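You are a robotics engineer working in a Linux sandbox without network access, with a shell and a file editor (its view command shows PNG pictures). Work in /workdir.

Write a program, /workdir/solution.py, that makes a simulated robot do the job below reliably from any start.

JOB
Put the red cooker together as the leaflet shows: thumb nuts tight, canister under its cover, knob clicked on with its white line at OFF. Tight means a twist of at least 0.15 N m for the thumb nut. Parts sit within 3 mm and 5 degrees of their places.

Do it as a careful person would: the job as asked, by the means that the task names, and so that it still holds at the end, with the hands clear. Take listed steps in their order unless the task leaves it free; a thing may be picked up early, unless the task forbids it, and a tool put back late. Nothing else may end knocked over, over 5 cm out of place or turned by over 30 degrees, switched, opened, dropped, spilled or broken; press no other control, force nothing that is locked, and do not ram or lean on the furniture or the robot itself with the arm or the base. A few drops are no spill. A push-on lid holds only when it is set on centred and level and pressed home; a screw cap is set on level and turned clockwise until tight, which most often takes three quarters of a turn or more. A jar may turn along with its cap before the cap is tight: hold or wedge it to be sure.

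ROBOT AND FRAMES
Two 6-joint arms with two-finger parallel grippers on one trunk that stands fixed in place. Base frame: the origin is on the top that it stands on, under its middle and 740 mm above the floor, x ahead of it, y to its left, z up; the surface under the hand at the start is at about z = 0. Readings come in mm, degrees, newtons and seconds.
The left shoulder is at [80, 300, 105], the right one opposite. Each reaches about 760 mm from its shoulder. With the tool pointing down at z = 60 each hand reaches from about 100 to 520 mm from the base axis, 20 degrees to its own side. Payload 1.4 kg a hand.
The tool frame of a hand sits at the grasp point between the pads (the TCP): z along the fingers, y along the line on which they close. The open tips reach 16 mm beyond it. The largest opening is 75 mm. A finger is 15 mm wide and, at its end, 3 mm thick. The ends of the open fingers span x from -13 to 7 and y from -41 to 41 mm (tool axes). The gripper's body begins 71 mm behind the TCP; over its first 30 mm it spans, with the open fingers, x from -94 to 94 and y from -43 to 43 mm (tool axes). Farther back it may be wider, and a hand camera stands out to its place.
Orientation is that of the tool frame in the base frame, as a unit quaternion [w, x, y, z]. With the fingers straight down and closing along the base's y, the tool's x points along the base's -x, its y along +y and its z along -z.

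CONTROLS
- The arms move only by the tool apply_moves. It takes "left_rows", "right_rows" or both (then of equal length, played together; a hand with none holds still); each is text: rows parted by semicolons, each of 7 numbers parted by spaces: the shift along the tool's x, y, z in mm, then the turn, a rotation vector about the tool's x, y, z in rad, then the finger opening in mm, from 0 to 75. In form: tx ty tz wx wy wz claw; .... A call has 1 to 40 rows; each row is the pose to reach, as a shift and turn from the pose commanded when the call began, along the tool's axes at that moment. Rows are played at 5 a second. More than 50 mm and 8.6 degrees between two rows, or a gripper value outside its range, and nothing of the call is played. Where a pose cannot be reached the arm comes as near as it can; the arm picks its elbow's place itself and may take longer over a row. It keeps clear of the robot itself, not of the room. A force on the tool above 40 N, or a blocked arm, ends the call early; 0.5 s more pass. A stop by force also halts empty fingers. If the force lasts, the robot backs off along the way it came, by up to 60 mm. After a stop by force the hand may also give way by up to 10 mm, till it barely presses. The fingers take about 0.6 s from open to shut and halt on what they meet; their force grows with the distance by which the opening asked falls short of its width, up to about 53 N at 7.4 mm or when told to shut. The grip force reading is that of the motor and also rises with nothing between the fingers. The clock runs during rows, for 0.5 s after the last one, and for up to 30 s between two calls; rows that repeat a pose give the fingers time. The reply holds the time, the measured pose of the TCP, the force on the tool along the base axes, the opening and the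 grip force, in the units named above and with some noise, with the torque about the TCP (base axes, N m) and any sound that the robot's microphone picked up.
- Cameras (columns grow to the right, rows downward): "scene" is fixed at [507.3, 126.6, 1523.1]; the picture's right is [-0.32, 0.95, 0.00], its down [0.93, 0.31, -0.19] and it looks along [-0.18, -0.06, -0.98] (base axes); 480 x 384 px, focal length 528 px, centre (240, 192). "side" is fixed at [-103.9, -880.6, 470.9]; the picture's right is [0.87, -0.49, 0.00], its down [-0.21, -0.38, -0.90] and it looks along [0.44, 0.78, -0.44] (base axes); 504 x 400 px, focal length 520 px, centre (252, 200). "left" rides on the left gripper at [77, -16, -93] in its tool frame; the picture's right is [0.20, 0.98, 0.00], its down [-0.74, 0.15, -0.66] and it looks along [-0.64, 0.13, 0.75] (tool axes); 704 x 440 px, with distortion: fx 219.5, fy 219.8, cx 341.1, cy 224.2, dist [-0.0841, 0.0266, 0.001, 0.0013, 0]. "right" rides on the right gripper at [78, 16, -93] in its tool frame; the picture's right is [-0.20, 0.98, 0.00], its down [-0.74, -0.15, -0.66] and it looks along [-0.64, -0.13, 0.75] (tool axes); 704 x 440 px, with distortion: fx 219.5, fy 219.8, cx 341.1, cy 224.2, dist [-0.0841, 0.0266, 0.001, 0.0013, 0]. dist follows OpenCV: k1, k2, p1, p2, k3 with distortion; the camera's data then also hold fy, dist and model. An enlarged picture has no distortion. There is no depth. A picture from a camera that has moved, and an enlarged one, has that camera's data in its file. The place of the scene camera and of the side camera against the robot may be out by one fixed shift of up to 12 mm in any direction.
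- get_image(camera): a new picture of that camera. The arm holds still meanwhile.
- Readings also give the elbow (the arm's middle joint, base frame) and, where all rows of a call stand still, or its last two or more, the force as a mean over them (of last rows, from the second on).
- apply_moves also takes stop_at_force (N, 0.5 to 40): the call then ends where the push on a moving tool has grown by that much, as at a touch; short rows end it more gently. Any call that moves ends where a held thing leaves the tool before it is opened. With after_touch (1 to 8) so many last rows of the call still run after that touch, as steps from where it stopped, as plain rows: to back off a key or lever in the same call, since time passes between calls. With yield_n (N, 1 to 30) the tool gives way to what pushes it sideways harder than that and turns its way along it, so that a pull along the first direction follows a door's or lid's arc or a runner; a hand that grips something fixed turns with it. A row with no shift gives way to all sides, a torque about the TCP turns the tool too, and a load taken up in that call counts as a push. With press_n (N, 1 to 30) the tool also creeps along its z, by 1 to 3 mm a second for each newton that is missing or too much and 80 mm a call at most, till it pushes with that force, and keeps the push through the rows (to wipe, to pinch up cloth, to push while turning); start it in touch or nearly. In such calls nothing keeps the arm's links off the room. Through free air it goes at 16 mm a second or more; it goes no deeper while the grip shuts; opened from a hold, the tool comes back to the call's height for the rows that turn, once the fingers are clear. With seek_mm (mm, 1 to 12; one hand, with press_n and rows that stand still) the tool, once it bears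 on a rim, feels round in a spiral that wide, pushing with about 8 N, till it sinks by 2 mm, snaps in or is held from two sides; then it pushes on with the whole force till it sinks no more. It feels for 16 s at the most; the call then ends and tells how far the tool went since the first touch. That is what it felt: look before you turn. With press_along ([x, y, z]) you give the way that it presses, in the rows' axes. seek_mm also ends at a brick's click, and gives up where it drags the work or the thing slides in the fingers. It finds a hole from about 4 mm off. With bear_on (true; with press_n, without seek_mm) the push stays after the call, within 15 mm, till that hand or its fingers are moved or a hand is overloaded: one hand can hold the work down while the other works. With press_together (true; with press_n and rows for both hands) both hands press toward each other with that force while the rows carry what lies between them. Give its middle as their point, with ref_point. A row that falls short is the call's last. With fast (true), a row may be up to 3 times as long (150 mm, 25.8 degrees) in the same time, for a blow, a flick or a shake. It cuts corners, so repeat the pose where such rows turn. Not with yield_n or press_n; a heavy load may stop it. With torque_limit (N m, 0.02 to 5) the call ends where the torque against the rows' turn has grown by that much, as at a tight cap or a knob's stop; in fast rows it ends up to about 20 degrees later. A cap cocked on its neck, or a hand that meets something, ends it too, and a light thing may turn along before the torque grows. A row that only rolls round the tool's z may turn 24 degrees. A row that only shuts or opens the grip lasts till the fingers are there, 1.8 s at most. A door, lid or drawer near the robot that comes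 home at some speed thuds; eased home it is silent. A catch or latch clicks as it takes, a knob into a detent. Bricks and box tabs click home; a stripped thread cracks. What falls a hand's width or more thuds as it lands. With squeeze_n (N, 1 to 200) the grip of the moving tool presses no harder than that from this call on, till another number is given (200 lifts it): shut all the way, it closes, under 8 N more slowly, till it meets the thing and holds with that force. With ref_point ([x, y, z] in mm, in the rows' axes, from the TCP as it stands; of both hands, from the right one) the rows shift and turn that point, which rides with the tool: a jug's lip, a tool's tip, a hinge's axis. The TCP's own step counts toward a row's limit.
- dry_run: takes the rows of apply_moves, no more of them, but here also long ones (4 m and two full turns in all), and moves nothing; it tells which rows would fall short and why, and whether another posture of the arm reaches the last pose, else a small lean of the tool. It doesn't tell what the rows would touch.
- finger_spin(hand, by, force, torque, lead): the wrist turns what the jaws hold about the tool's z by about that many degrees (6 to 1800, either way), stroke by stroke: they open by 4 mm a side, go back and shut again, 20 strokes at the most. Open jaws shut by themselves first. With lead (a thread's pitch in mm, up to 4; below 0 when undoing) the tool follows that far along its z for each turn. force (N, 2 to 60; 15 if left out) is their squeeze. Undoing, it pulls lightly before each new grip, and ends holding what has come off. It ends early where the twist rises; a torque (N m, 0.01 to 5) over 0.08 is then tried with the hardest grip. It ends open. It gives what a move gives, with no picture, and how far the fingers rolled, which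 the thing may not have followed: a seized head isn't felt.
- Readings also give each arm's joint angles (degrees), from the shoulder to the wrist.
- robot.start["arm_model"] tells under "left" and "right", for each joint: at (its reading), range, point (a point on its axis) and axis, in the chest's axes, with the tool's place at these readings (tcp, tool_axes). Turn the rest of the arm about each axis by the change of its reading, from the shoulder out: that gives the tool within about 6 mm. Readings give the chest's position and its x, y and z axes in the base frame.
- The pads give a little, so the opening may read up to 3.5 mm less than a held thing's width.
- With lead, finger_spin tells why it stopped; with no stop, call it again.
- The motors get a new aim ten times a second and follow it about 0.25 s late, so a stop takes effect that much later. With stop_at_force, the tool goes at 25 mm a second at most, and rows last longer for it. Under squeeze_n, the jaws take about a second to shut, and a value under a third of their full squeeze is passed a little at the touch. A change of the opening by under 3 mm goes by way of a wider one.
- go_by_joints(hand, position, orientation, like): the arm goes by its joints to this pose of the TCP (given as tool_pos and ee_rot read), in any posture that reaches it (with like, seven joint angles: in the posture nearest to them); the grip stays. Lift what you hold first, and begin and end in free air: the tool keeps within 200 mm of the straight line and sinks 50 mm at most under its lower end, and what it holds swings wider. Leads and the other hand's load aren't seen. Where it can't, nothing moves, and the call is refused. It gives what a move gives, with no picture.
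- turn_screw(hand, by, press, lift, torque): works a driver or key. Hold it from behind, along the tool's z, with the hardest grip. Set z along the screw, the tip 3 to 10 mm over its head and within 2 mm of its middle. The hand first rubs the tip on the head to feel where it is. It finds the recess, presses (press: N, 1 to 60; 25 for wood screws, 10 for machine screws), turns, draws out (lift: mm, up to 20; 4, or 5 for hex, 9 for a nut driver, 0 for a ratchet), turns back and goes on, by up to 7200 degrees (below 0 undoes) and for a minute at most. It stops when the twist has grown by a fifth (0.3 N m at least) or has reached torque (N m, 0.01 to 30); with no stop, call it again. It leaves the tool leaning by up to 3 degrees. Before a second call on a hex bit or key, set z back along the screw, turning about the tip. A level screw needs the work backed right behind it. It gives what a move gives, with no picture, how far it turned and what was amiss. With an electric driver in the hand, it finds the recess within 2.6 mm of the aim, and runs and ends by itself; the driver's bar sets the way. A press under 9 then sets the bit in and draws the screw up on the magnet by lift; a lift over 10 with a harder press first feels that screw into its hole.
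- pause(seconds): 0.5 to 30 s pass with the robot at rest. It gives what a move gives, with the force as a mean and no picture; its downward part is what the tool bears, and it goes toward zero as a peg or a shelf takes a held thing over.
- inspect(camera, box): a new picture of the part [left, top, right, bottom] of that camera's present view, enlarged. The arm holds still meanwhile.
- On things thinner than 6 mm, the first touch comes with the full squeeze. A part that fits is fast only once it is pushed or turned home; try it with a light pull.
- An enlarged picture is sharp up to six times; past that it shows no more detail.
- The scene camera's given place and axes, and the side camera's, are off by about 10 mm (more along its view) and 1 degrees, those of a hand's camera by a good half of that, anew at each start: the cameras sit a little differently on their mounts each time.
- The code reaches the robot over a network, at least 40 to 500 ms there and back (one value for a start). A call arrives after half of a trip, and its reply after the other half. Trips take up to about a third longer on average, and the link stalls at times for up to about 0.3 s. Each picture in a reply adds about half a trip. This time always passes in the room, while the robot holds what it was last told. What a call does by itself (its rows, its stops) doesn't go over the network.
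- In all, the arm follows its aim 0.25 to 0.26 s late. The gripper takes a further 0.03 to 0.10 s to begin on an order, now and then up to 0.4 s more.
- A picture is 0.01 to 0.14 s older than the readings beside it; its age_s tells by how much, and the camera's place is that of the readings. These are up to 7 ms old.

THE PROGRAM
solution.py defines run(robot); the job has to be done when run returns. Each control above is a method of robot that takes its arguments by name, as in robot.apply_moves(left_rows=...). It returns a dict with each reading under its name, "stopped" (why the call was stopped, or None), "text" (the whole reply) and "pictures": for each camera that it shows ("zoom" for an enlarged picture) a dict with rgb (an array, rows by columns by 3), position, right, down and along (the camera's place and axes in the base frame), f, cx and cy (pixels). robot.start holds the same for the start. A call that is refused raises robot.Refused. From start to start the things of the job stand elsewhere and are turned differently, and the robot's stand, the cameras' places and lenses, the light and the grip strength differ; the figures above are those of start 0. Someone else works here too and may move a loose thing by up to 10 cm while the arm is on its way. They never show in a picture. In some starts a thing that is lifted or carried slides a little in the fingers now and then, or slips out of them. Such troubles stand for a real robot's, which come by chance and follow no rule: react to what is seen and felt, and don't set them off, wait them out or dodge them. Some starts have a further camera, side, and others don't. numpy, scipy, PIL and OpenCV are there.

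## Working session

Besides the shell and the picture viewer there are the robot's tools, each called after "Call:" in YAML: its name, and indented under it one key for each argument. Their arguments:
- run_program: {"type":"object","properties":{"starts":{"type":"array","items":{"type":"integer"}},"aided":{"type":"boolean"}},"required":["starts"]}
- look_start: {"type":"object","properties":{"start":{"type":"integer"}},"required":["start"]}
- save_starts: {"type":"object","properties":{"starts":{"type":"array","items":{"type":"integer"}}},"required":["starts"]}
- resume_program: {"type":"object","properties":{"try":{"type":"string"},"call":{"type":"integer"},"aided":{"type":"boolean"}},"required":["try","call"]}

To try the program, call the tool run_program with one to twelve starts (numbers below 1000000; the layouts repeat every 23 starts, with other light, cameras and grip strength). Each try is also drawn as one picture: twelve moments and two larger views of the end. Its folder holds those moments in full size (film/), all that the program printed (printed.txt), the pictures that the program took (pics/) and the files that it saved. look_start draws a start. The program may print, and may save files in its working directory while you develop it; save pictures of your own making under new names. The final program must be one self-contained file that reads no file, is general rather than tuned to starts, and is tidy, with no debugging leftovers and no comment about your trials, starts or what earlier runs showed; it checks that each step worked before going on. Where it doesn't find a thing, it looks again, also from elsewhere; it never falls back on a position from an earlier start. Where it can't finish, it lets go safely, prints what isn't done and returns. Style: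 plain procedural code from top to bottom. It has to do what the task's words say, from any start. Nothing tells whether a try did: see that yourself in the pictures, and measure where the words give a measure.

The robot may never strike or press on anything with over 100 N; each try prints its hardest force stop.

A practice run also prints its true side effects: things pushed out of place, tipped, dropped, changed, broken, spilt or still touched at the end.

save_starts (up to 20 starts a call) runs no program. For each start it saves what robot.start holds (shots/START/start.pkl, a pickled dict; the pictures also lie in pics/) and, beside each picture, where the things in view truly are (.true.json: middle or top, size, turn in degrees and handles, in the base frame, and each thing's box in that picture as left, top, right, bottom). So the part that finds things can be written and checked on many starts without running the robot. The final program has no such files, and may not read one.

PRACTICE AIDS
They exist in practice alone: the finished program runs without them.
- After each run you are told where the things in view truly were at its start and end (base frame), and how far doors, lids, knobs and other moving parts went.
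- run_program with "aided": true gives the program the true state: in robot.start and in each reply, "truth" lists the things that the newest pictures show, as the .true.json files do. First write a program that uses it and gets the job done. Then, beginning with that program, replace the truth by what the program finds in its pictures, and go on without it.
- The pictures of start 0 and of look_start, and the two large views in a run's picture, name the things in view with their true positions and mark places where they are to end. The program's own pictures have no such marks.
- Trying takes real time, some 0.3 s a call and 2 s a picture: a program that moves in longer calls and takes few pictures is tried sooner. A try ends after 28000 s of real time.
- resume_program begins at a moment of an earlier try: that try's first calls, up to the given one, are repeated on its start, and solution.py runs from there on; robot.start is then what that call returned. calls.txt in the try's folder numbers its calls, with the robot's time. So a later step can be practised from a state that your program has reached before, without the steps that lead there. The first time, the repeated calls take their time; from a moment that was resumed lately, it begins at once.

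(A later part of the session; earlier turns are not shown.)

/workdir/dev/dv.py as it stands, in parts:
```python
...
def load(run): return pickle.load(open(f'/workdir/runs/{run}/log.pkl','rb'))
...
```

```bash
cd /workdir/dev && cat ba.py; cat e2.py; cat mont.py
```

```text
from dv import *
def ba(fn,par,free,obs,reaches=(8,6,4,3,3,2),sig=3.0,verbose=True):
    """obs: list of [view,T,blockers]; updates T in place; returns par"""
    par=dict(par); p0=dict(par)
    for reach in reaches:
        m=fn(Record(**par)); ms=[]
        for k in free:
            for e in (1e-3,-1e-3):
                m2=fn(Record(**{**par,k:par[k]+e}))
                if len(m2.points)==len(m.points): break
            ms.append((m2,e))
        n=len(free); blocks=[]
        for v,T,bl in obs:
            eye=inv(T)[:3,3]; e=edges_from(m,eye); ve=visible_edges(v,m,T,bl)
            from scipy.spatial import cKDTree
            k=cKDTree(e.points).query(ve.points)[1]
            places,worth=edge_peaks(v,ve,reach,1.2)
            seen=carry(T,ve.points)
            pull=v.f/seen[:,2:]*np.c_[ve.normals,-(ve.normals*seen[:,:2]).sum(1)/seen[:,2]]@T[:3,:3]
            Jp=np.zeros((len(k),n))
            for j,(m2,eps) in enumerate(ms):
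                e2=edges_from(m2,eye)
                if len(e2.points)==len(e.points): Jp[:,j]=((e2.points[k]-e.points[k])*pull).sum(1)/eps
            blocks.append((np.c_[pull,np.cross(ve.points,pull)],Jp,places,worth,ve.weights))
        N=n+6*len(obs); x=np.zeros(N)
        for sp in reach*np.array([.6,.5,.4,.33,.28,.28]):
            H=np.zeros((N,N)); g=np.zeros(N); rs=[]
            for i,(J,Jp,pl,wo,w) in enumerate(blocks):
                idx=np.r_[np.arange(n),n+6*i+np.arange(6)]; JJ=np.c_[Jp,J]
                mi=pl-(JJ@x[idx])[:,None]; vo=wo*np.exp(-.5*(mi/sp)**2); tot=vo.sum(1)
                tgt=(vo*pl).sum(1)/(tot+1e-9); ww=w*tot/(tot+.25)
                H[np.ix_(idx,idx)]+=JJ.T@(JJ*ww[:,None]); g[idx]+=JJ.T@(ww*tgt)
                H[np.ix_(idx[n:],idx[n:])]+=stiffness(10,3)
                rs.append(np.sqrt(np.average((tgt-JJ@x[idx])**2,weights=ww)))
            for j,k in enumerate(free): H[j,j]+=1/sig**2; g[j]+=(p0[k]-par[k])/sig**2
            x=np.linalg.solve(H,g)
        for j,k in enumerate(free): par[k]+=x[j]
        for i,o in enumerate(obs): o[1]=o[1]@from_twist(x[n+6*i:n+6*i+6])
    sd=np.sqrt(np.diag(np.linalg.inv(H)))
    if verbose: print('rms %.2f'%np.mean(rs),', '.join('%s=%.2f'%(k,par[k])+('(%.1f)'%sd[j] if sd[j]>.15 else '') for j,k in enumerate(free)))
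    return par
def acquire(v,m,T,bl=(),reach=60):
    best=[]
    for a in (-4,0,4):
        for s,T1 in slide(v,m,turn(2,a)@T,reach,bl,3):
            T2,_=refine(v,m,T1,(14,10,6,3),bl); best.append((match(v,m,T2,bl),T2))
    return max(best,key=lambda b:b[0])
def fingers0(v):
    if v.cam not in('left','right'): return []
    g=v.r[v.cam+'_finger_gap']/2
    from scipy.spatial import ConvexHull
    X=inv(v.T)@toolpose(v.r,v.cam); out=[]
    for s in(1,-1):
        P=[[x,s*(g+y),z] for z,xs,ys in((12,(-14,10),(-4,9)),(-71,(-70,-5),(-4,34))) for x in xs for y in ys]
        out.append(ConvexHull(carry(X,P)).equations)
    return out
def ba2(fn,par,free,groups,reaches,sig=3.0):
    """groups: list of dict(views=[(v,blockers)],T,prior,trust); fn(p,v)"""
    from scipy.spatial import cKDTree
    par=dict(par); p0=dict(par); n=len(free)
    for reach in reaches:
        blocks=[]
        for i,G in enumerate(groups):
          T=G['T']; eye=inv(T)[:3,3]
          for v,bl in G['views']:
            m=fn(Record(**par),v); e=edges_from(m,eye); ve=visible_edges(v,m,T,bl)
            if len(ve.points)<8: continue
            k=cKDTree(e.points).query(ve.points)[1]
            places,worth=edge_peaks(v,ve,reach,1.2 if reach<9 else 2.)
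            seen=carry(T,ve.points)
            pull=v.f/seen[:,2:]*np.c_[ve.normals,-(ve.normals*seen[:,:2]).sum(1)/seen[:,2]]@T[:3,:3]
            Jp=np.zeros((len(k),n))
            for j,name in enumerate(free):
                for eps in(1e-3,-1e-3):
                    e2=edges_from(fn(Record(**{**par,name:par[name]+eps}),v),eye)
                    if len(e2.points)==len(e.points): Jp[:,j]=((e2.points[k]-e.points[k])*pull).sum(1)/eps; break
            blocks.append((i,np.c_[pull,np.cross(ve.points,pull)],Jp,places,worth,ve.weights))
        N=n+6*len(groups); x=np.zeros(N)
        for sp in reach*np.array([.6,.5,.4,.33,.28,.28]):
            H=np.zeros((N,N)); g=np.zeros(N); rs=[]
            for i,J,Jp,pl,wo,w in blocks:
                idx=np.r_[np.arange(n),n+6*i+np.arange(6)]; JJ=np.c_[Jp,J]
                mi=pl-(JJ@x[idx])[:,None]; vo=wo*np.exp(-.5*(mi/sp)**2); tot=vo.sum(1)
                tgt=(vo*pl).sum(1)/(tot+1e-9); ww=w*tot/(tot+.25)/4
                H[np.ix_(idx,idx)]+=JJ.T@(JJ*ww[:,None]); g[idx]+=JJ.T@(ww*tgt)
                rs.append(np.sqrt(np.average((tgt-JJ@x[idx])**2,weights=ww+1e-9)))
            for i,G in enumerate(groups):
                idx=n+6*i+np.arange(6); H[np.ix_(idx,idx)]+=G['trust']; g[idx]+=G['trust']@to_twist(inv(G['T'])@G['prior'])
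            for j,k in enumerate(free): H[j,j]+=1/sig**2; g[j]+=(p0[k]-par[k])/sig**2
            x=np.linalg.solve(H,g)
        for j,k in enumerate(free): par[k]+=x[j]
        for i,G in enumerate(groups): G['T']=G['T']@from_twist(x[n+6*i:n+6*i+6])
    sd=np.sqrt(np.diag(np.linalg.inv(H)))
    print('rms %.2f'%np.mean(rs),', '.join('%s=%.2f'%(k,par[k])+('(%.1f)'%sd[j] if sd[j]>.25 else '') for j,k in enumerate(free)))
    return par
def search(v,m,Ts,reach,bl=(),reaches=(14,10,6,3),count=2,keep=6,trust=None):
    c=sorted([x for T in Ts for x in slide(v,m,T,reach,bl,count)],key=lambda x:-x[0])[:keep]
    out=[]
    for s,T in c:
        T2,_=refine(v,m,T,reaches,bl,trust=trust); out.append((match(v,m,T2,bl),T2))
    return max(out,key=lambda b:b[0])
def fk(h,q):
    s=1 if h=='left' else -1
    a,b,c,d,e,f=q
    T=pose(rz(-s*a),[60,300*s,105])@pose(ry(b),[20,0,0])@pose(ry(c),[0,0,264])@pose(ry(d),[-60,0,245])
    return T@pose(rx(-s*(e-90)),[0,0,73.3])@pose(rz(-s*f),[0,0,167])@pose(p=[44,0,0])
def Q(h): return np.delete(S.r[h+'_joint angles'],2)
def ik(h,T,q):
    from scipy.optimize import least_squares
    def res(q):
        D=inv(T)@fk(h,q); return np.r_[D[:3,3],200*rvec(D[:3,:3])]
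    lo=np.array([-145,-85,16,-87,5,-117]); hi=np.array([145,115,172,87,175,117])
    o=least_squares(res,np.clip(q,lo+.1,hi-.1),bounds=(lo,hi))
    return o.x,np.abs(o.fun).max()
CMD={}
def play(h,qs,gap=75,**kw):
    T0=inv(fk(h,CMD[h])); rows=[]
    for q in qs:
        D=T0@fk(h,q); rows.append(' '.join('%.5f'%v for v in [*D[:3,3],*rvec(D[:3,:3]),gap]))
    r=call('apply_moves',**{h+'_rows':'; '.join(rows)},**kw); CMD[h]=np.array(qs[-1]); r['qcmd']=CMD[h]
    if r['stopped'] or 'out of reach' in r['text']: print('STOP',r['stopped'],[l for l in r['text'].split('\n') if 'reach' in l])
    return r
def goq(h,q,gap=75):
    q0=CMD[h]; n=1
    while True:
        qs=[q0+(q-q0)*k/n for k in range(n+1)]; Ts=[fk(h,a) for a in qs]
        Ds=[inv(a)@b for a,b in zip(Ts,Ts[1:])]
        if max(max(np.linalg.norm(D[:3,3])/45,np.degrees(np.linalg.norm(rvec(D[:3,:3])))/8) for D in Ds)<=1: break
        n+=1
    return play(h,qs[1:]+[q],gap)
def goT(h,T,gap=75):
    q,e=ik(h,T,CMD[h])
    if e>1: return None
    return goq(h,q,gap)
def box(cam,u,v,k):
    w,h=352/k,220/k
    return call('inspect',camera=cam,box=[int(u-w),int(v-h),int(u+w),int(v+h)])['pictures']['zoom']
import sys,cv2,numpy as np,glob,os
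def mont(files,out,cols=3,w=640):
    ims=[]
    for f in files:
        im=cv2.imread(f) if isinstance(f,str) else f
        h=int(w*440/704)
        s=min(w/im.shape[1],h/im.shape[0])
        im=cv2.resize(im,None,fx=s,fy=s,interpolation=cv2.INTER_AREA)[:h,:w]
        c=np.zeros((h,w,3),np.uint8); c[:im.shape[0],:im.shape[1]]=im
        if isinstance(f,str): cv2.putText(c,os.path.basename(f)[:-4],(3,16),0,0.55,(0,255,255),2)
        ims.append(c)
    while len(ims)%cols: ims.append(ims[0]*0)
    cv2.imwrite(out,np.vstack([np.hstack(ims[i:i+cols]) for i in range(0,len(ims),cols)]))
if __name__=='__main__':
    mont(sys.argv[4:],sys.argv[1],int(sys.argv[2]),int(sys.argv[3]))
```

View /workdir/start0/pics/000_scene.png

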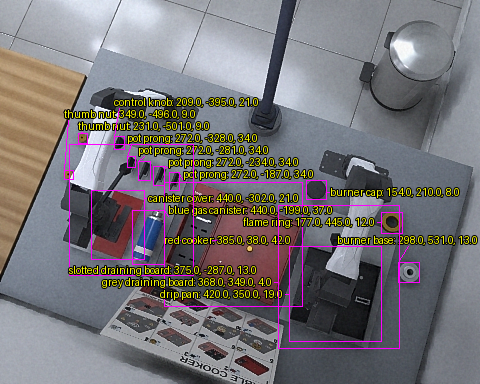

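```bash
cd /workdir && ls shots/0 shots/0/pics && python3 -c "
import json,glob
for s in range(23):
    f=glob.glob(f'shots/{s}/**/*scene*.true.json',recursive=True)[0]
    d=json.load(open(f))
    d=d if isinstance(d,list) else d.get('things',d)
    print(s,' | '.join('%s %d,%d,%d y%d t%d'%(t['name'].split()[-1][:5],*t['centre'],t['yaw'],t.get('tilt',0)) for t in d))
"; cd dev; python3 mont.py ../tmp/a.png 4 480 $(for s in 1 2 3 5 7 8 9 12 14 17 18 21; do ls ../shots/$s/pics/*scene.png; done)
```

```text
shots/0:
pics
start.pkl

shots/0/pics:
000_left.json
000_left.png
000_left.true.json
000_right.json
000_right.png
000_right.true.json
000_scene.json
000_scene.png
000_scene.true.json
000_side.json
000_side.png
000_side.true.json
0 cooke 385,38,42 y-92 t0 | pan 420,350,19 y-87 t0 | base 298,531,13 y-132 t0 | ring 177,445,12 y180 t10 | cap 154,210,8 y160 t0 | prong 272,-187,34 y180 t0 | prong 272,-234,34 y180 t0 | prong 272,-281,34 y180 t0 | prong 272,-328,34 y180 t0 | canis 440,-199,37 y-90 t0 | cover 440,-302,21 y-90 t0 | nut 231,-501,9 y105 t0 | nut 349,-496,9 y-52 t0 | knob 209,-395,21 y8 t0 | board 375,-287,13 y-90 t0 | board 368,349,4 y-89 t0
1 cooke 395,238,42 y-90 t0 | pan 494,626,19 y-11 t0 | base 117,446,13 y100 t0 | ring 144,574,7 y-97 t0 | cap 322,640,16 y104 t0 | prong 272,13,34 y180 t0 | prong 272,-34,34 y180 t0 | prong 272,-81,34 y180 t0 | prong 272,-128,34 y180 t0 | canis 440,1,37 y-90 t0 | cover 440,-102,21 y-90 t0 | nut 387,-266,9 y84 t0 | nut 414,-311,9 y-90 t0 | knob 126,-185,13 y-180 t0 | board 375,-87,13 y-90 t0 | leafl 650,233,133 y-90 t0
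2 cooke 343,21,42 y-89 t0 | pan 391,436,19 y-96 t0 | base 90,478,13 y94 t0 | ring 120,132,7 y-85 t0 | cap 435,254,16 y-172 t0 | prong 222,-187,34 y180 t0 | prong 222,-234,34 y180 t0 | prong 222,-281,34 y180 t0 | prong 222,-328,34 y180 t0 | canis 390,-199,37 y-90 t0 | cover 481,-313,21 y77 t0 | nut 323,-344,17 y87 t0 | nut 515,-429,13 y-121 t90 | knob 331,-478,13 y-127 t0 | board 325,-287,13 y-90 t0 | board 325,353,4 y-90 t0
3 cooke 266,35,42 y4 t0 | pan 428,418,19 y-99 t0 | base 261,489,19 y-76 t19 | ring 237,378,15 y79 t0 | cap 209,288,16 y-74 t0 | prong 271,-174,34 y178 t0 | prong 270,-221,34 y178 t0 | prong 268,-268,34 y178 t0 | prong 267,-315,34 y178 t0 | canis 439,-192,37 y-92 t0 | cover 459,-351,21 y-89 t0 | nut 424,-503,9 y150 t0 | nut 586,-445,9 y-101 t0 | knob 198,-393,21 y-7 t0 | board 364,345,4 y-94 t0 | board 371,-278,13 y-92 t0
4 cooke 391,138,42 y-94 t0 | pan 446,533,19 y140 t0 | base 218,583,21 y14 t0 | ring 157,450,7 y144 t0 | cap 185,97,8 y-118 t0 | prong 272,-87,34 y180 t0 | prong 272,-134,34 y180 t0 | prong 272,-181,34 y180 t0 | prong 272,-228,34 y180 t0 | canis 440,-99,37 y-90 t0 | cover 440,-202,21 y-90 t0 | nut 436,-401,9 y-9 t0 | nut 572,-349,9 y0 t0 | knob 227,-306,21 y-174 t0 | board 375,-187,13 y-90 t0 | board 370,455,4 y-90 t0
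5 cooke 359,21,42 y7 t0 | pan 450,447,19 y-4 t0 | base 271,490,19 y-165 t19 | ring 466,262,15 y-51 t0 | cap 227,394,16 y178 t0 | prong 262,-172,34 y178 t0 | prong 260,-219,34 y178 t0 | prong 258,-266,34 y178 t0 | prong 256,-313,34 y178 t0 | canis 429,-191,37 y-92 t0 | cover 425,-294,21 y-92 t0 | nut 348,-485,9 y-57 t0 | nut 531,-463,9 y-67 t0 | knob 253,-442,13 y109 t0 | board 361,-276,13 y-92 t0 | board 375,353,4 y-90 t0
6 cooke 365,40,42 y-87 t0 | pan 405,392,19 y-83 t0 | base 244,439,21 y-90 t0 | ring 136,453,7 y72 t0 | cap 175,269,9 y49 t3 | prong 270,-177,34 y175 t0 | prong 266,-224,34 y175 t0 | prong 262,-271,34 y175 t0 | prong 258,-318,34 y175 t0 | canis 436,-204,37 y-95 t0 | cover 478,-337,21 y79 t0 | nut 328,-397,17 y-81 t0 | nut 587,-443,9 y-176 t0 | knob 221,-413,19 y2 t20 | board 364,-286,13 y-95 t0 | board 364,351,4 y-90 t0
7 cooke 397,226,42 y-92 t0 | pan 442,627,19 y6 t0 | base 124,684,13 y83 t0 | ring 73,547,7 y-121 t0 | cap 178,295,8 y165 t0 | prong 250,14,34 y178 t0 | prong 248,-33,34 y178 t0 | prong 247,-80,34 y178 t0 | prong 246,-127,34 y178 t0 | canis 417,-3,37 y-92 t0 | cover 456,-104,21 y84 t0 | nut 405,-197,17 y42 t0 | nut 431,-311,9 y-66 t0 | knob 234,-229,18 y65 t16 | leafl 643,256,133 y-90 t0 | board 350,-89,13 y-92 t0
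8 cooke 345,33,42 y18 t0 | pan 455,415,19 y35 t0 | base 255,441,21 y-90 t0 | ring 253,327,15 y-111 t0 | cap 108,452,8 y-137 t0 | prong 272,-187,34 y180 t0 | prong 272,-234,34 y180 t0 | prong 272,-281,34 y180 t0 | prong 272,-328,34 y180 t0 | canis 440,-199,37 y-90 t0 | cover 440,-302,21 y-90 t0 | nut 296,-449,9 y99 t0 | nut 592,-354,9 y87 t0 | knob 196,-398,19 y75 t20 | board 375,353,4 y-90 t0 | board 375,-287,13 y-90 t0
9 cooke 364,-77,42 y-88 t0 | pan 450,286,19 y-97 t0 | base 217,333,21 y-174 t0 | ring 197,164,14 y-1 t14 | cap 132,-31,8 y-17 t0 | prong 272,-287,34 y180 t0 | prong 272,-334,34 y180 t0 | prong 272,-381,34 y180 t0 | prong 272,-428,34 y180 t0 | canis 440,-299,37 y-90 t0 | cover 440,-402,21 y-90 t0 | nut 513,-561,9 y138 t0 | nut 691,-371,9 y84 t0 | knob 318,-523,20 y-109 t26 | board 368,247,4 y-87 t0 | board 375,-387,13 y-90 t0
10 cooke 372,75,42 y-89 t0 | pan 489,441,19 y-106 t0 | base 193,479,18 y-22 t16 | ring 189,69,7 y-108 t0 | cap 229,368,16 y48 t0 | prong 272,-137,34 y180 t0 | prong 272,-184,34 y180 t0 | prong 272,-231,34 y180 t0 | prong 272,-278,34 y180 t0 | canis 440,-149,37 y-90 t0 | cover 440,-252,21 y-90 t0 | nut 419,-376,10 y30 t7 | nut 656,-320,9 y-98 t0 | knob 294,-319,21 y57 t0 | board 375,-237,13 y-90 t0 | board 374,397,4 y-90 t0
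11 cooke 395,136,42 y-87 t0 | pan 480,480,19 y101 t0 | base 206,529,21 y-94 t0 | ring 191,169,7 y77 t0 | cap 196,332,13 y124 t21 | prong 272,-87,34 y180 t0 | prong 272,-134,34 y180 t0 | prong 272,-181,34 y180 t0 | prong 272,-228,34 y180 t0 | canis 440,-99,37 y-90 t0 | cover 440,-202,21 y-90 t0 | nut 361,-308,17 y-176 t0 | nut 509,-312,17 y86 t0 | knob 192,-367,13 y120 t0 | board 375,-187,13 y-90 t0 | board 375,453,4 y-90 t0
12 cooke 388,26,42 y-90 t0 | pan 442,438,19 y-90 t0 | base 160,204,13 y-173 t0 | ring 198,449,15 y-39 t0 | cap 194,65,8 y-27 t0 | prong 272,-187,34 y180 t0 | prong 272,-234,34 y180 t0 | prong 272,-281,34 y180 t0 | prong 272,-328,34 y180 t0 | canis 440,-199,37 y-90 t0 | cover 440,-302,21 y-90 t0 | nut 405,-461,9 y-90 t0 | nut 491,-434,13 y-2 t90 | knob 349,-389,21 y65 t0 | board 375,-287,13 y-90 t0 | board 340,362,4 y-92 t0
13 cooke 383,129,42 y-94 t0 | pan 456,493,19 y-18 t0 | base 226,530,21 y154 t0 | ring 195,349,13 y-109 t12 | cap 148,187,8 y-89 t0 | prong 272,-87,34 y180 t0 | prong 272,-134,34 y180 t0 | prong 272,-181,34 y180 t0 | prong 272,-228,34 y180 t0 | canis 440,-99,37 y-90 t0 | cover 440,-202,21 y-90 t0 | nut 431,-302,17 y28 t0 | nut 594,-357,9 y-142 t0 | knob 188,-355,13 y136 t0 | board 375,-187,13 y-90 t0 | board 375,453,4 y-90 t0
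14 cooke 360,27,42 y-91 t0 | pan 413,469,19 y93 t0 | base 209,449,21 y110 t0 | ring 33,166,7 y-14 t0 | cap 249,300,16 y81 t0 | prong 262,-188,34 y178 t0 | prong 260,-235,34 y178 t0 | prong 258,-282,34 y178 t0 | prong 257,-328,34 y178 t0 | canis 429,-206,37 y-92 t0 | cover 425,-309,21 y-92 t0 | nut 409,-491,9 y41 t0 | nut 460,-495,9 y-170 t0 | knob 273,-508,13 y-52 t0 | board 361,-291,13 y-92 t0 | board 375,353,4 y-90 t0
15 cooke 394,90,42 y-87 t0 | pan 441,457,19 y94 t0 | base 227,386,21 y-167 t0 | ring 250,589,7 y-18 t0 | cap 192,82,8 y14 t0 | prong 271,-129,34 y179 t0 | prong 271,-176,34 y179 t0 | prong 270,-223,34 y179 t0 | prong 270,-270,34 y179 t0 | canis 439,-143,37 y-91 t0 | cover 438,-246,21 y-91 t0 | nut 358,-352,17 y25 t0 | nut 367,-462,9 y33 t0 | knob 190,-281,18 y-17 t17 | board 373,-230,13 y-91 t0 | board 375,403,4 y-90 t0
16 cooke 358,27,42 y-93 t0 | pan 505,410,19 y58 t0 | base 217,478,21 y-137 t0 | ring 268,238,15 y-179 t0 | cap 131,207,8 y166 t0 | prong 252,-209,34 y-178 t0 | prong 253,-256,34 y-178 t0 | prong 255,-303,34 y-178 t0 | prong 256,-350,34 y-178 t0 | canis 420,-215,37 y-88 t0 | cover 423,-318,21 y-88 t0 | nut 387,-514,9 y130 t0 | nut 510,-427,17 y15 t0 | knob 323,-413,21 y52 t0 | board 375,353,4 y-90 t0 | board 358,-305,13 y-88 t0
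17 cooke 401,27,42 y-94 t0 | pan 498,408,19 y89 t0 | base 244,249,21 y25 t0 | ring 193,438,14 y-118 t14 | cap 172,38,8 y-108 t0 | prong 272,-187,34 y180 t0 | prong 272,-234,34 y180 t0 | prong 272,-281,34 y180 t0 | prong 272,-328,34 y180 t0 | canis 440,-199,37 y-90 t0 | cover 440,-302,21 y-90 t0 | nut 410,-436,13 y-2 t90 | nut 639,-365,9 y142 t0 | knob 225,-424,19 y174 t22 | board 375,-287,13 y-90 t0 | board 366,354,4 y-92 t0
18 cooke 369,236,42 y-91 t0 | pan 420,614,19 y85 t0 | base 153,601,17 y-44 t13 | ring 151,205,7 y90 t0 | cap 200,737,8 y146 t0 | prong 241,18,34 y176 t0 | prong 237,-29,34 y176 t0 | prong 234,-76,34 y176 t0 | prong 230,-123,34 y176 t0 | canis 408,-7,37 y-94 t0 | cover 400,-110,21 y-94 t0 | nut 378,-198,17 y73 t0 | nut 554,-204,9 y-177 t0 | knob 277,-210,21 y169 t0 | leafl 629,220,133 y-90 t0 | board 336,-90,13 y-94 t0
19 cooke 406,126,42 y-92 t0 | pan 446,497,19 y173 t0 | base 274,619,13 y46 t0 | ring 197,411,13 y117 t13 | cap 173,305,8 y93 t0 | prong 272,-87,34 y180 t0 | prong 272,-134,34 y180 t0 | prong 272,-181,34 y-180 t0 | prong 272,-228,34 y-180 t0 | canis 440,-99,37 y-90 t0 | cover 440,-202,21 y-90 t0 | nut 349,-391,9 y46 t0 | nut 484,-326,10 y-179 t7 | knob 277,-327,18 y13 t19 | board 375,-187,13 y-90 t0 | board 375,453,4 y-90 t0
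20 cooke 375,133,42 y-90 t0 | pan 427,453,19 y-88 t0 | base 417,650,13 y179 t0 | ring 115,468,7 y-21 t0 | cap 192,292,8 y-52 t0 | prong 255,-84,34 y-177 t0 | prong 257,-131,34 y-177 t0 | prong 259,-178,34 y-177 t0 | prong 261,-225,34 y-177 t0 | canis 424,-88,37 y-87 t0 | cover 428,-191,21 y-87 t0 | nut 402,-390,9 y138 t0 | nut 597,-325,9 y8 t0 | knob 249,-392,13 y-74 t0 | board 363,-179,13 y-87 t0 | board 375,453,4 y-90 t0
21 cooke 374,146,42 y-89 t0 | pan 427,453,19 y-88 t0 | base 133,629,13 y-58 t0 | ring 135,453,7 y36 t0 | cap 255,541,16 y-62 t0 | prong 272,-87,34 y180 t0 | prong 272,-134,34 y180 t0 | prong 272,-181,34 y180 t0 | prong 272,-228,34 y180 t0 | canis 440,-99,37 y-90 t0 | cover 440,-202,21 y-90 t0 | nut 411,-364,9 y171 t0 | nut 511,-299,17 y86 t0 | knob 279,-303,21 y-22 t0 | board 375,-187,13 y-90 t0 | board 375,453,4 y-90 t0
22 cooke 387,140,42 y-90 t0 | pan 435,531,19 y16 t0 | base 136,435,13 y-27 t0 | ring 129,553,7 y168 t0 | cap 226,651,8 y30 t0 | prong 272,-87,34 y180 t0 | prong 272,-134,34 y180 t0 | prong 272,-181,34 y180 t0 | prong 272,-228,34 y180 t0 | canis 440,-99,37 y-90 t0 | cover 440,-202,21 y-90 t0 | nut 433,-310,17 y-173 t0 | nut 450,-387,9 y-17 t0 | knob 269,-338,13 y17 t0 | board 375,-187,13 y-90 t0 | board 375,453,4 y-90 t0
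```

View /workdir/tmp/a.png

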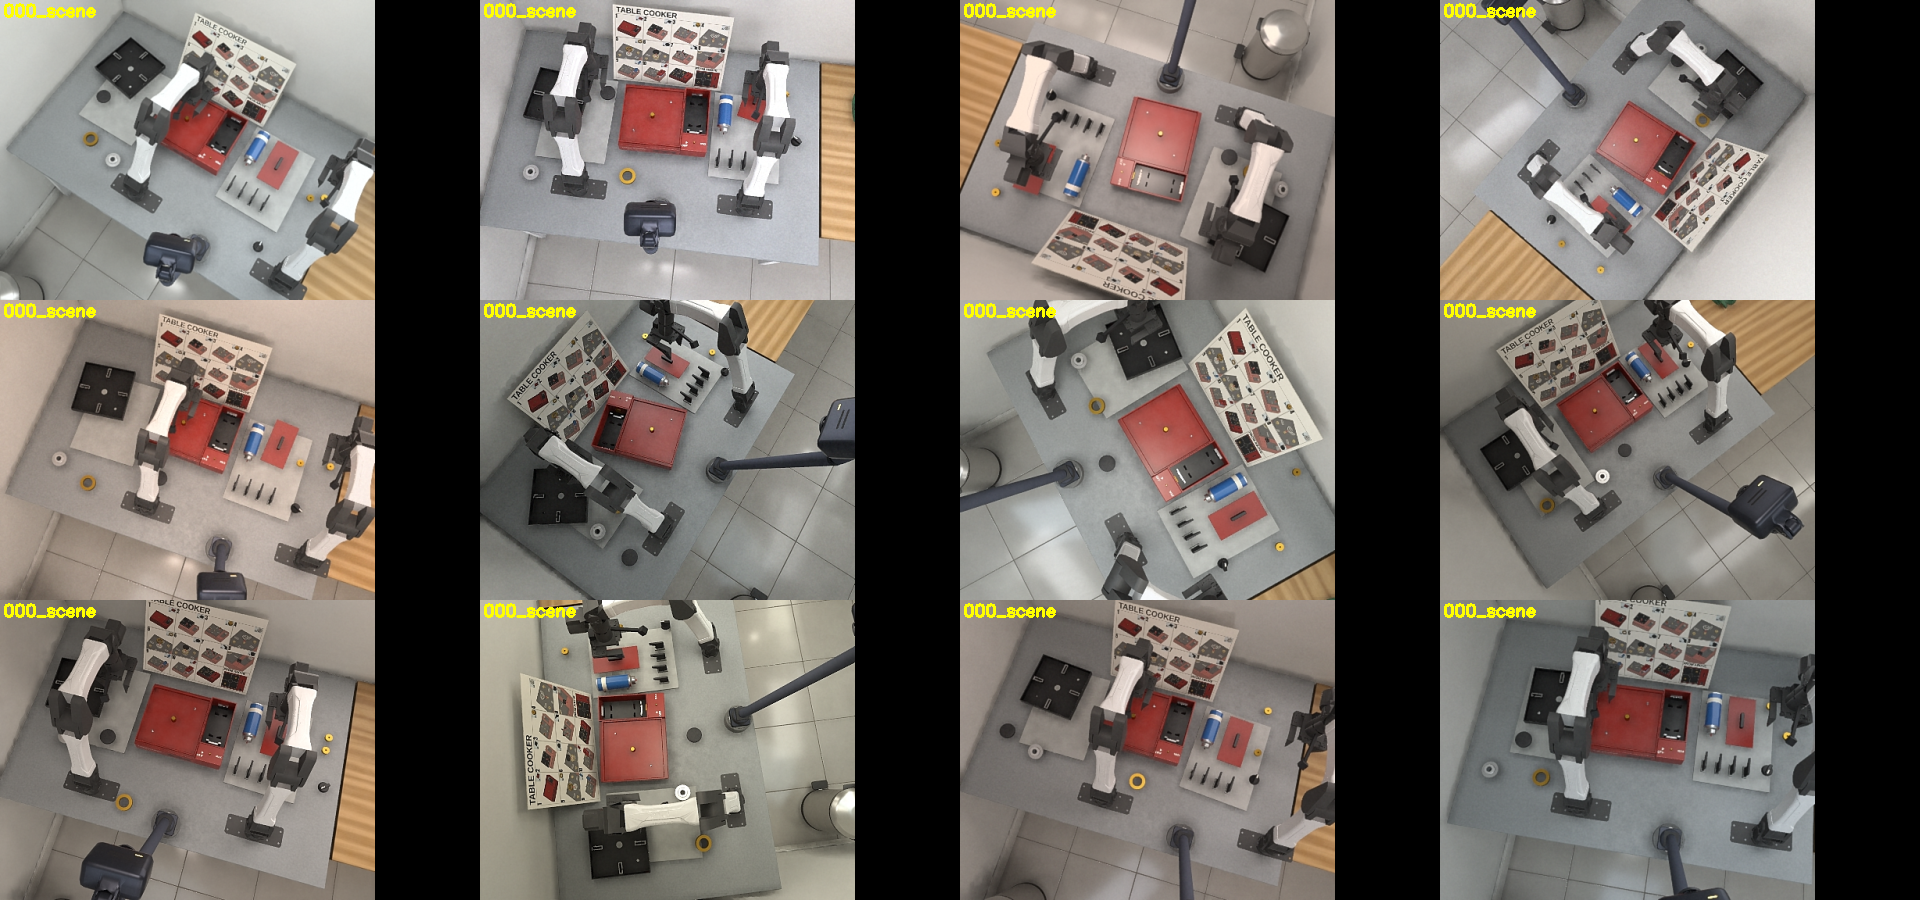

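```bash
cd /workdir && ls runs; ls runs/008_start4/pics | tr '\n' ' '; ls runs/010_start0/pics runs/006_start3/pics| tr '\n' ' '; cat dev/e4.py dev/e6.py; cd dev; python3 mont.py ../tmp/a.png 4 480 $(ls ../runs/008_start4/pics/*.png | awk 'NR%3==1' | head -12) $(ls ../runs/006_start3/pics/*.png | awk 'NR%4==0' | head -4)
```

```text
003_start4
004_start2
005_start12
005_start2
006_start0
006_start3
006_start5
007_start0
007_start5
008_start21
008_start4
009_start0
010_start0
000_left.json 000_left.png 000_right.json 000_right.png 000_scene.json 000_scene.png 000_side.json 000_side.png 003_zoom.json 003_zoom.png 004_zoom.json 004_zoom.png 007_zoom.json 007_zoom.png 008_zoom.json 008_zoom.png 011_zoom.json 011_zoom.png 012_zoom.json 012_zoom.png 016_zoom.json 016_zoom.png 018_zoom.json 018_zoom.png 020_zoom.json 020_zoom.png 022_zoom.json 022_zoom.png 027_zoom.json 027_zoom.png 030_zoom.json 030_zoom.png 032_zoom.json 032_zoom.png 035_zoom.json 035_zoom.png 037_zoom.json 037_zoom.png 042_zoom.json 042_zoom.png 044_zoom.json 044_zoom.png 047_zoom.json 047_zoom.png 049_zoom.json 049_zoom.png 051_zoom.json 051_zoom.png 056_zoom.json 056_zoom.png 059_zoom.json 059_zoom.png 061_zoom.json 061_zoom.png 064_zoom.json 064_zoom.png 066_zoom.json 066_zoom.png 071_zoom.json 071_zoom.png 073_zoom.json 073_zoom.png 076_zoom.json 076_zoom.png 078_zoom.json 078_zoom.png 080_zoom.json 080_zoom.png 085_zoom.json 085_zoom.png 088_zoom.json 088_zoom.png 090_zoom.json 090_zoom.png 093_zoom.json 093_zoom.png 095_zoom.json 095_zoom.png 100_zoom.json 100_zoom.png 102_zoom.json 102_zoom.png 104_zoom.json 104_zoom.png 106_zoom.json 106_zoom.png 111_zoom.json 111_zoom.png 113_zoom.json 113_zoom.png 116_zoom.json 116_zoom.png 118_zoom.json 118_zoom.png 120_zoom.json 120_zoom.png 125_zoom.json 125_zoom.png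 127_zoom.json 127_zoom.png 129_zoom.json 129_zoom.png 132_zoom.json 132_zoom.png 134_zoom.json 134_zoom.png 139_zoom.json 139_zoom.png 141_zoom.json 141_zoom.png 144_zoom.json 144_zoom.png 146_zoom.json 146_zoom.png 148_zoom.json 148_zoom.png 153_zoom.json 153_zoom.png 155_zoom.json 155_zoom.png 157_zoom.json 157_zoom.png 160_zoom.json 160_zoom.png 162_zoom.json 162_zoom.png runs/006_start3/pics: 000_left.json 000_left.png 000_right.json 000_right.png 000_scene.json 000_scene.png 000_side.json 000_side.png 006_scene.json 006_scene.png 007_zoom.json 007_zoom.png 008_zoom.json 008_zoom.png 009_zoom.json 009_zoom.png 010_zoom.json 010_zoom.png 011_zoom.json 011_zoom.png 012_zoom.json 012_zoom.png 013_zoom.json 013_zoom.png 014_zoom.json 014_zoom.png 016_zoom.json 016_zoom.png 017_zoom.json 017_zoom.png 018_zoom.json 018_zoom.png 019_side.json 019_side.png 020_zoom.json 020_zoom.png 021_zoom.json 021_zoom.png 022_zoom.json 022_zoom.png 023_zoom.json 023_zoom.png 025_zoom.json 025_zoom.png 026_zoom.json 026_zoom.png 027_zoom.json 027_zoom.png 028_zoom.json 028_zoom.png 029_zoom.json 029_zoom.png 030_zoom.json 030_zoom.png 031_zoom.json 031_zoom.png 034_zoom.json 034_zoom.png 036_zoom.json 036_zoom.png 038_zoom.json 038_zoom.png 041_zoom.json 041_zoom.png 044_zoom.json 044_zoom.png 046_zoom.json 046_zoom.png 049_zoom.json 049_zoom.png 051_zoom.json 051_zoom.png 052_left.json 052_left.png 053_zoom.json 053_zoom.png 056_zoom.json 056_zoom.png  runs/010_start0/pics: 000_left.json 000_left.png 000_right.json 000_right.png 000_scene.json 000_scene.png 000_side.json 000_side.png 002_zoom.json 002_zoom.png 004_zoom.json 004_zoom.png 007_zoom.json 007_zoom.png 009_zoom.json 009_zoom.png 012_zoom.json 012_zoom.png 014_zoom.json 014_zoom.png 016_zoom.json 016_zoom.png 019_zoom.json 019_zoom.png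 021_zoom.json 021_zoom.png 023_zoom.json 023_zoom.png 026_zoom.json 026_zoom.png 028_zoom.json 028_zoom.png 031_zoom.json 031_zoom.png 033_zoom.json 033_zoom.png 036_zoom.json 036_zoom.png def campose(h):
    c=S.robot.start['pictures'][h]; X=inv(tool(h,S.robot.start))@pose(np.c_[c['right'],c['down'],c['along']],c['position'])
    T=tool(h)@X
    return dict(c,position=T[:3,3],right=T[:3,0],down=T[:3,1],along=T[:3,2])
def run(robot):
    begin(robot)
    for h in('left','right'): CMD[h]=Q(h)
    try:
        q=CMD['left'].copy(); q[1:]=[-20,90,70,90,0]; goq('left',q)
        h='right'
        c=S.robot.start['pictures']['side']
        for roll in (0,90,-90):
            goq(h,np.array([-25,20,70,88,90,roll])); zoom('side',c,tool(h)[:3,3]+[0,0,80],2.2); zoom('side',c,tool(h)[:3,3]+[0,0,20],6)
        for h,names in (('right',['thumb nut','control knob','pot prong','blue gas canister','canister cover']),('left',['burner base','flame ring','burner cap','drip pan'])):
            goq(h,np.array([-50,-20,90,70,90,0]))
            for g in (75,50,25,0):
                play(h,[CMD[h]]*3,g); box(h,341,235,3)
            for n in names:
                t=S.truth[n][-1 if n=='pot prong' else 0]
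                x,y,z=t['centre']
                for lean,roll,dz in((25,0,70),(10,-75,55),(10,75,55),(35,0,50),(12,0,25)):
                    if n=='blue gas canister' or n=='pot prong': dz+=20
                    q,e=ik(h,P(h,x,y,z+dz,lean,roll),np.array([0,20,90,60,90,0]))
                    if e>1: continue
                    if lean==25: goq(h,np.r_[CMD[h][0],0,80,70,90,0]);goq(h,np.r_[q[0],0,80,70,90,0])
                    goq(h,q)
                    zoom(h,campose(h),[x,y,z],(4 if dz>30 else 3) if t['size'][1]<70 else 1.4); LOG[-1][2]['what']=n
            goq(h,np.r_[CMD[h][0],0,80,70,90,0])
    finally:
        end()
def run(robot):
    begin(robot); h='left'; rng=np.random.default_rng(0)
    try:
        q=np.array([0,0,90,70,90,0.]); T=fk(h,q); x=Rot.from_matrix(T[:3,:3]).as_quat()
        r=call('go_by_joints',hand=h,position=T[:3,3].tolist(),orientation=[x[3],*x[:3]]); CMD[h]=q
        box(h,341,235,3)
        x,y,z=S.truth['drip pan'][0]['centre']
        n=0
        while n<14:
            qq,e=ik(h,P(h,x+rng.uniform(-70,70),y+rng.uniform(-70,70),rng.uniform(65,130),rng.uniform(0,25),rng.uniform(-110,110)),q)
            if e<1: goq(h,qq); box(h,341,165,1.35 if n%2 else 2.5); n+=1; LOG[-1][2]['what']='drip pan'
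        goq(h,q); n=0
        while n<260:
            a=rng.uniform(-1.5,1.5); r=rng.uniform(60,230)
            T=P(h,60+r*np.cos(a),300+r*np.sin(a),rng.uniform(15,220),rng.uniform(-25,30),rng.uniform(-130,130))
            qq,e=ik(h,T,np.r_[-np.degrees(a),-20,130,60,90,0])
            if e>1: continue
            rows=[]
            for qk in [q+(qq-q)*np.array([min(1,2*k),k,k,k,min(1,2*k),min(1,2*k)]) for k in np.linspace(0,1,7)[1:]]:
                D=inv(fk(h,q))@fk(h,qk); rows.append(' '.join('%.5f'%v for v in [*D[:3,3],*rvec(D[:3,:3]),75]))
            call('dry_run',left_rows='; '.join(rows))['q']=qq; n+=1
            if n<4: print(LOG[-1][2]['text'])
    finally:
        end()
```

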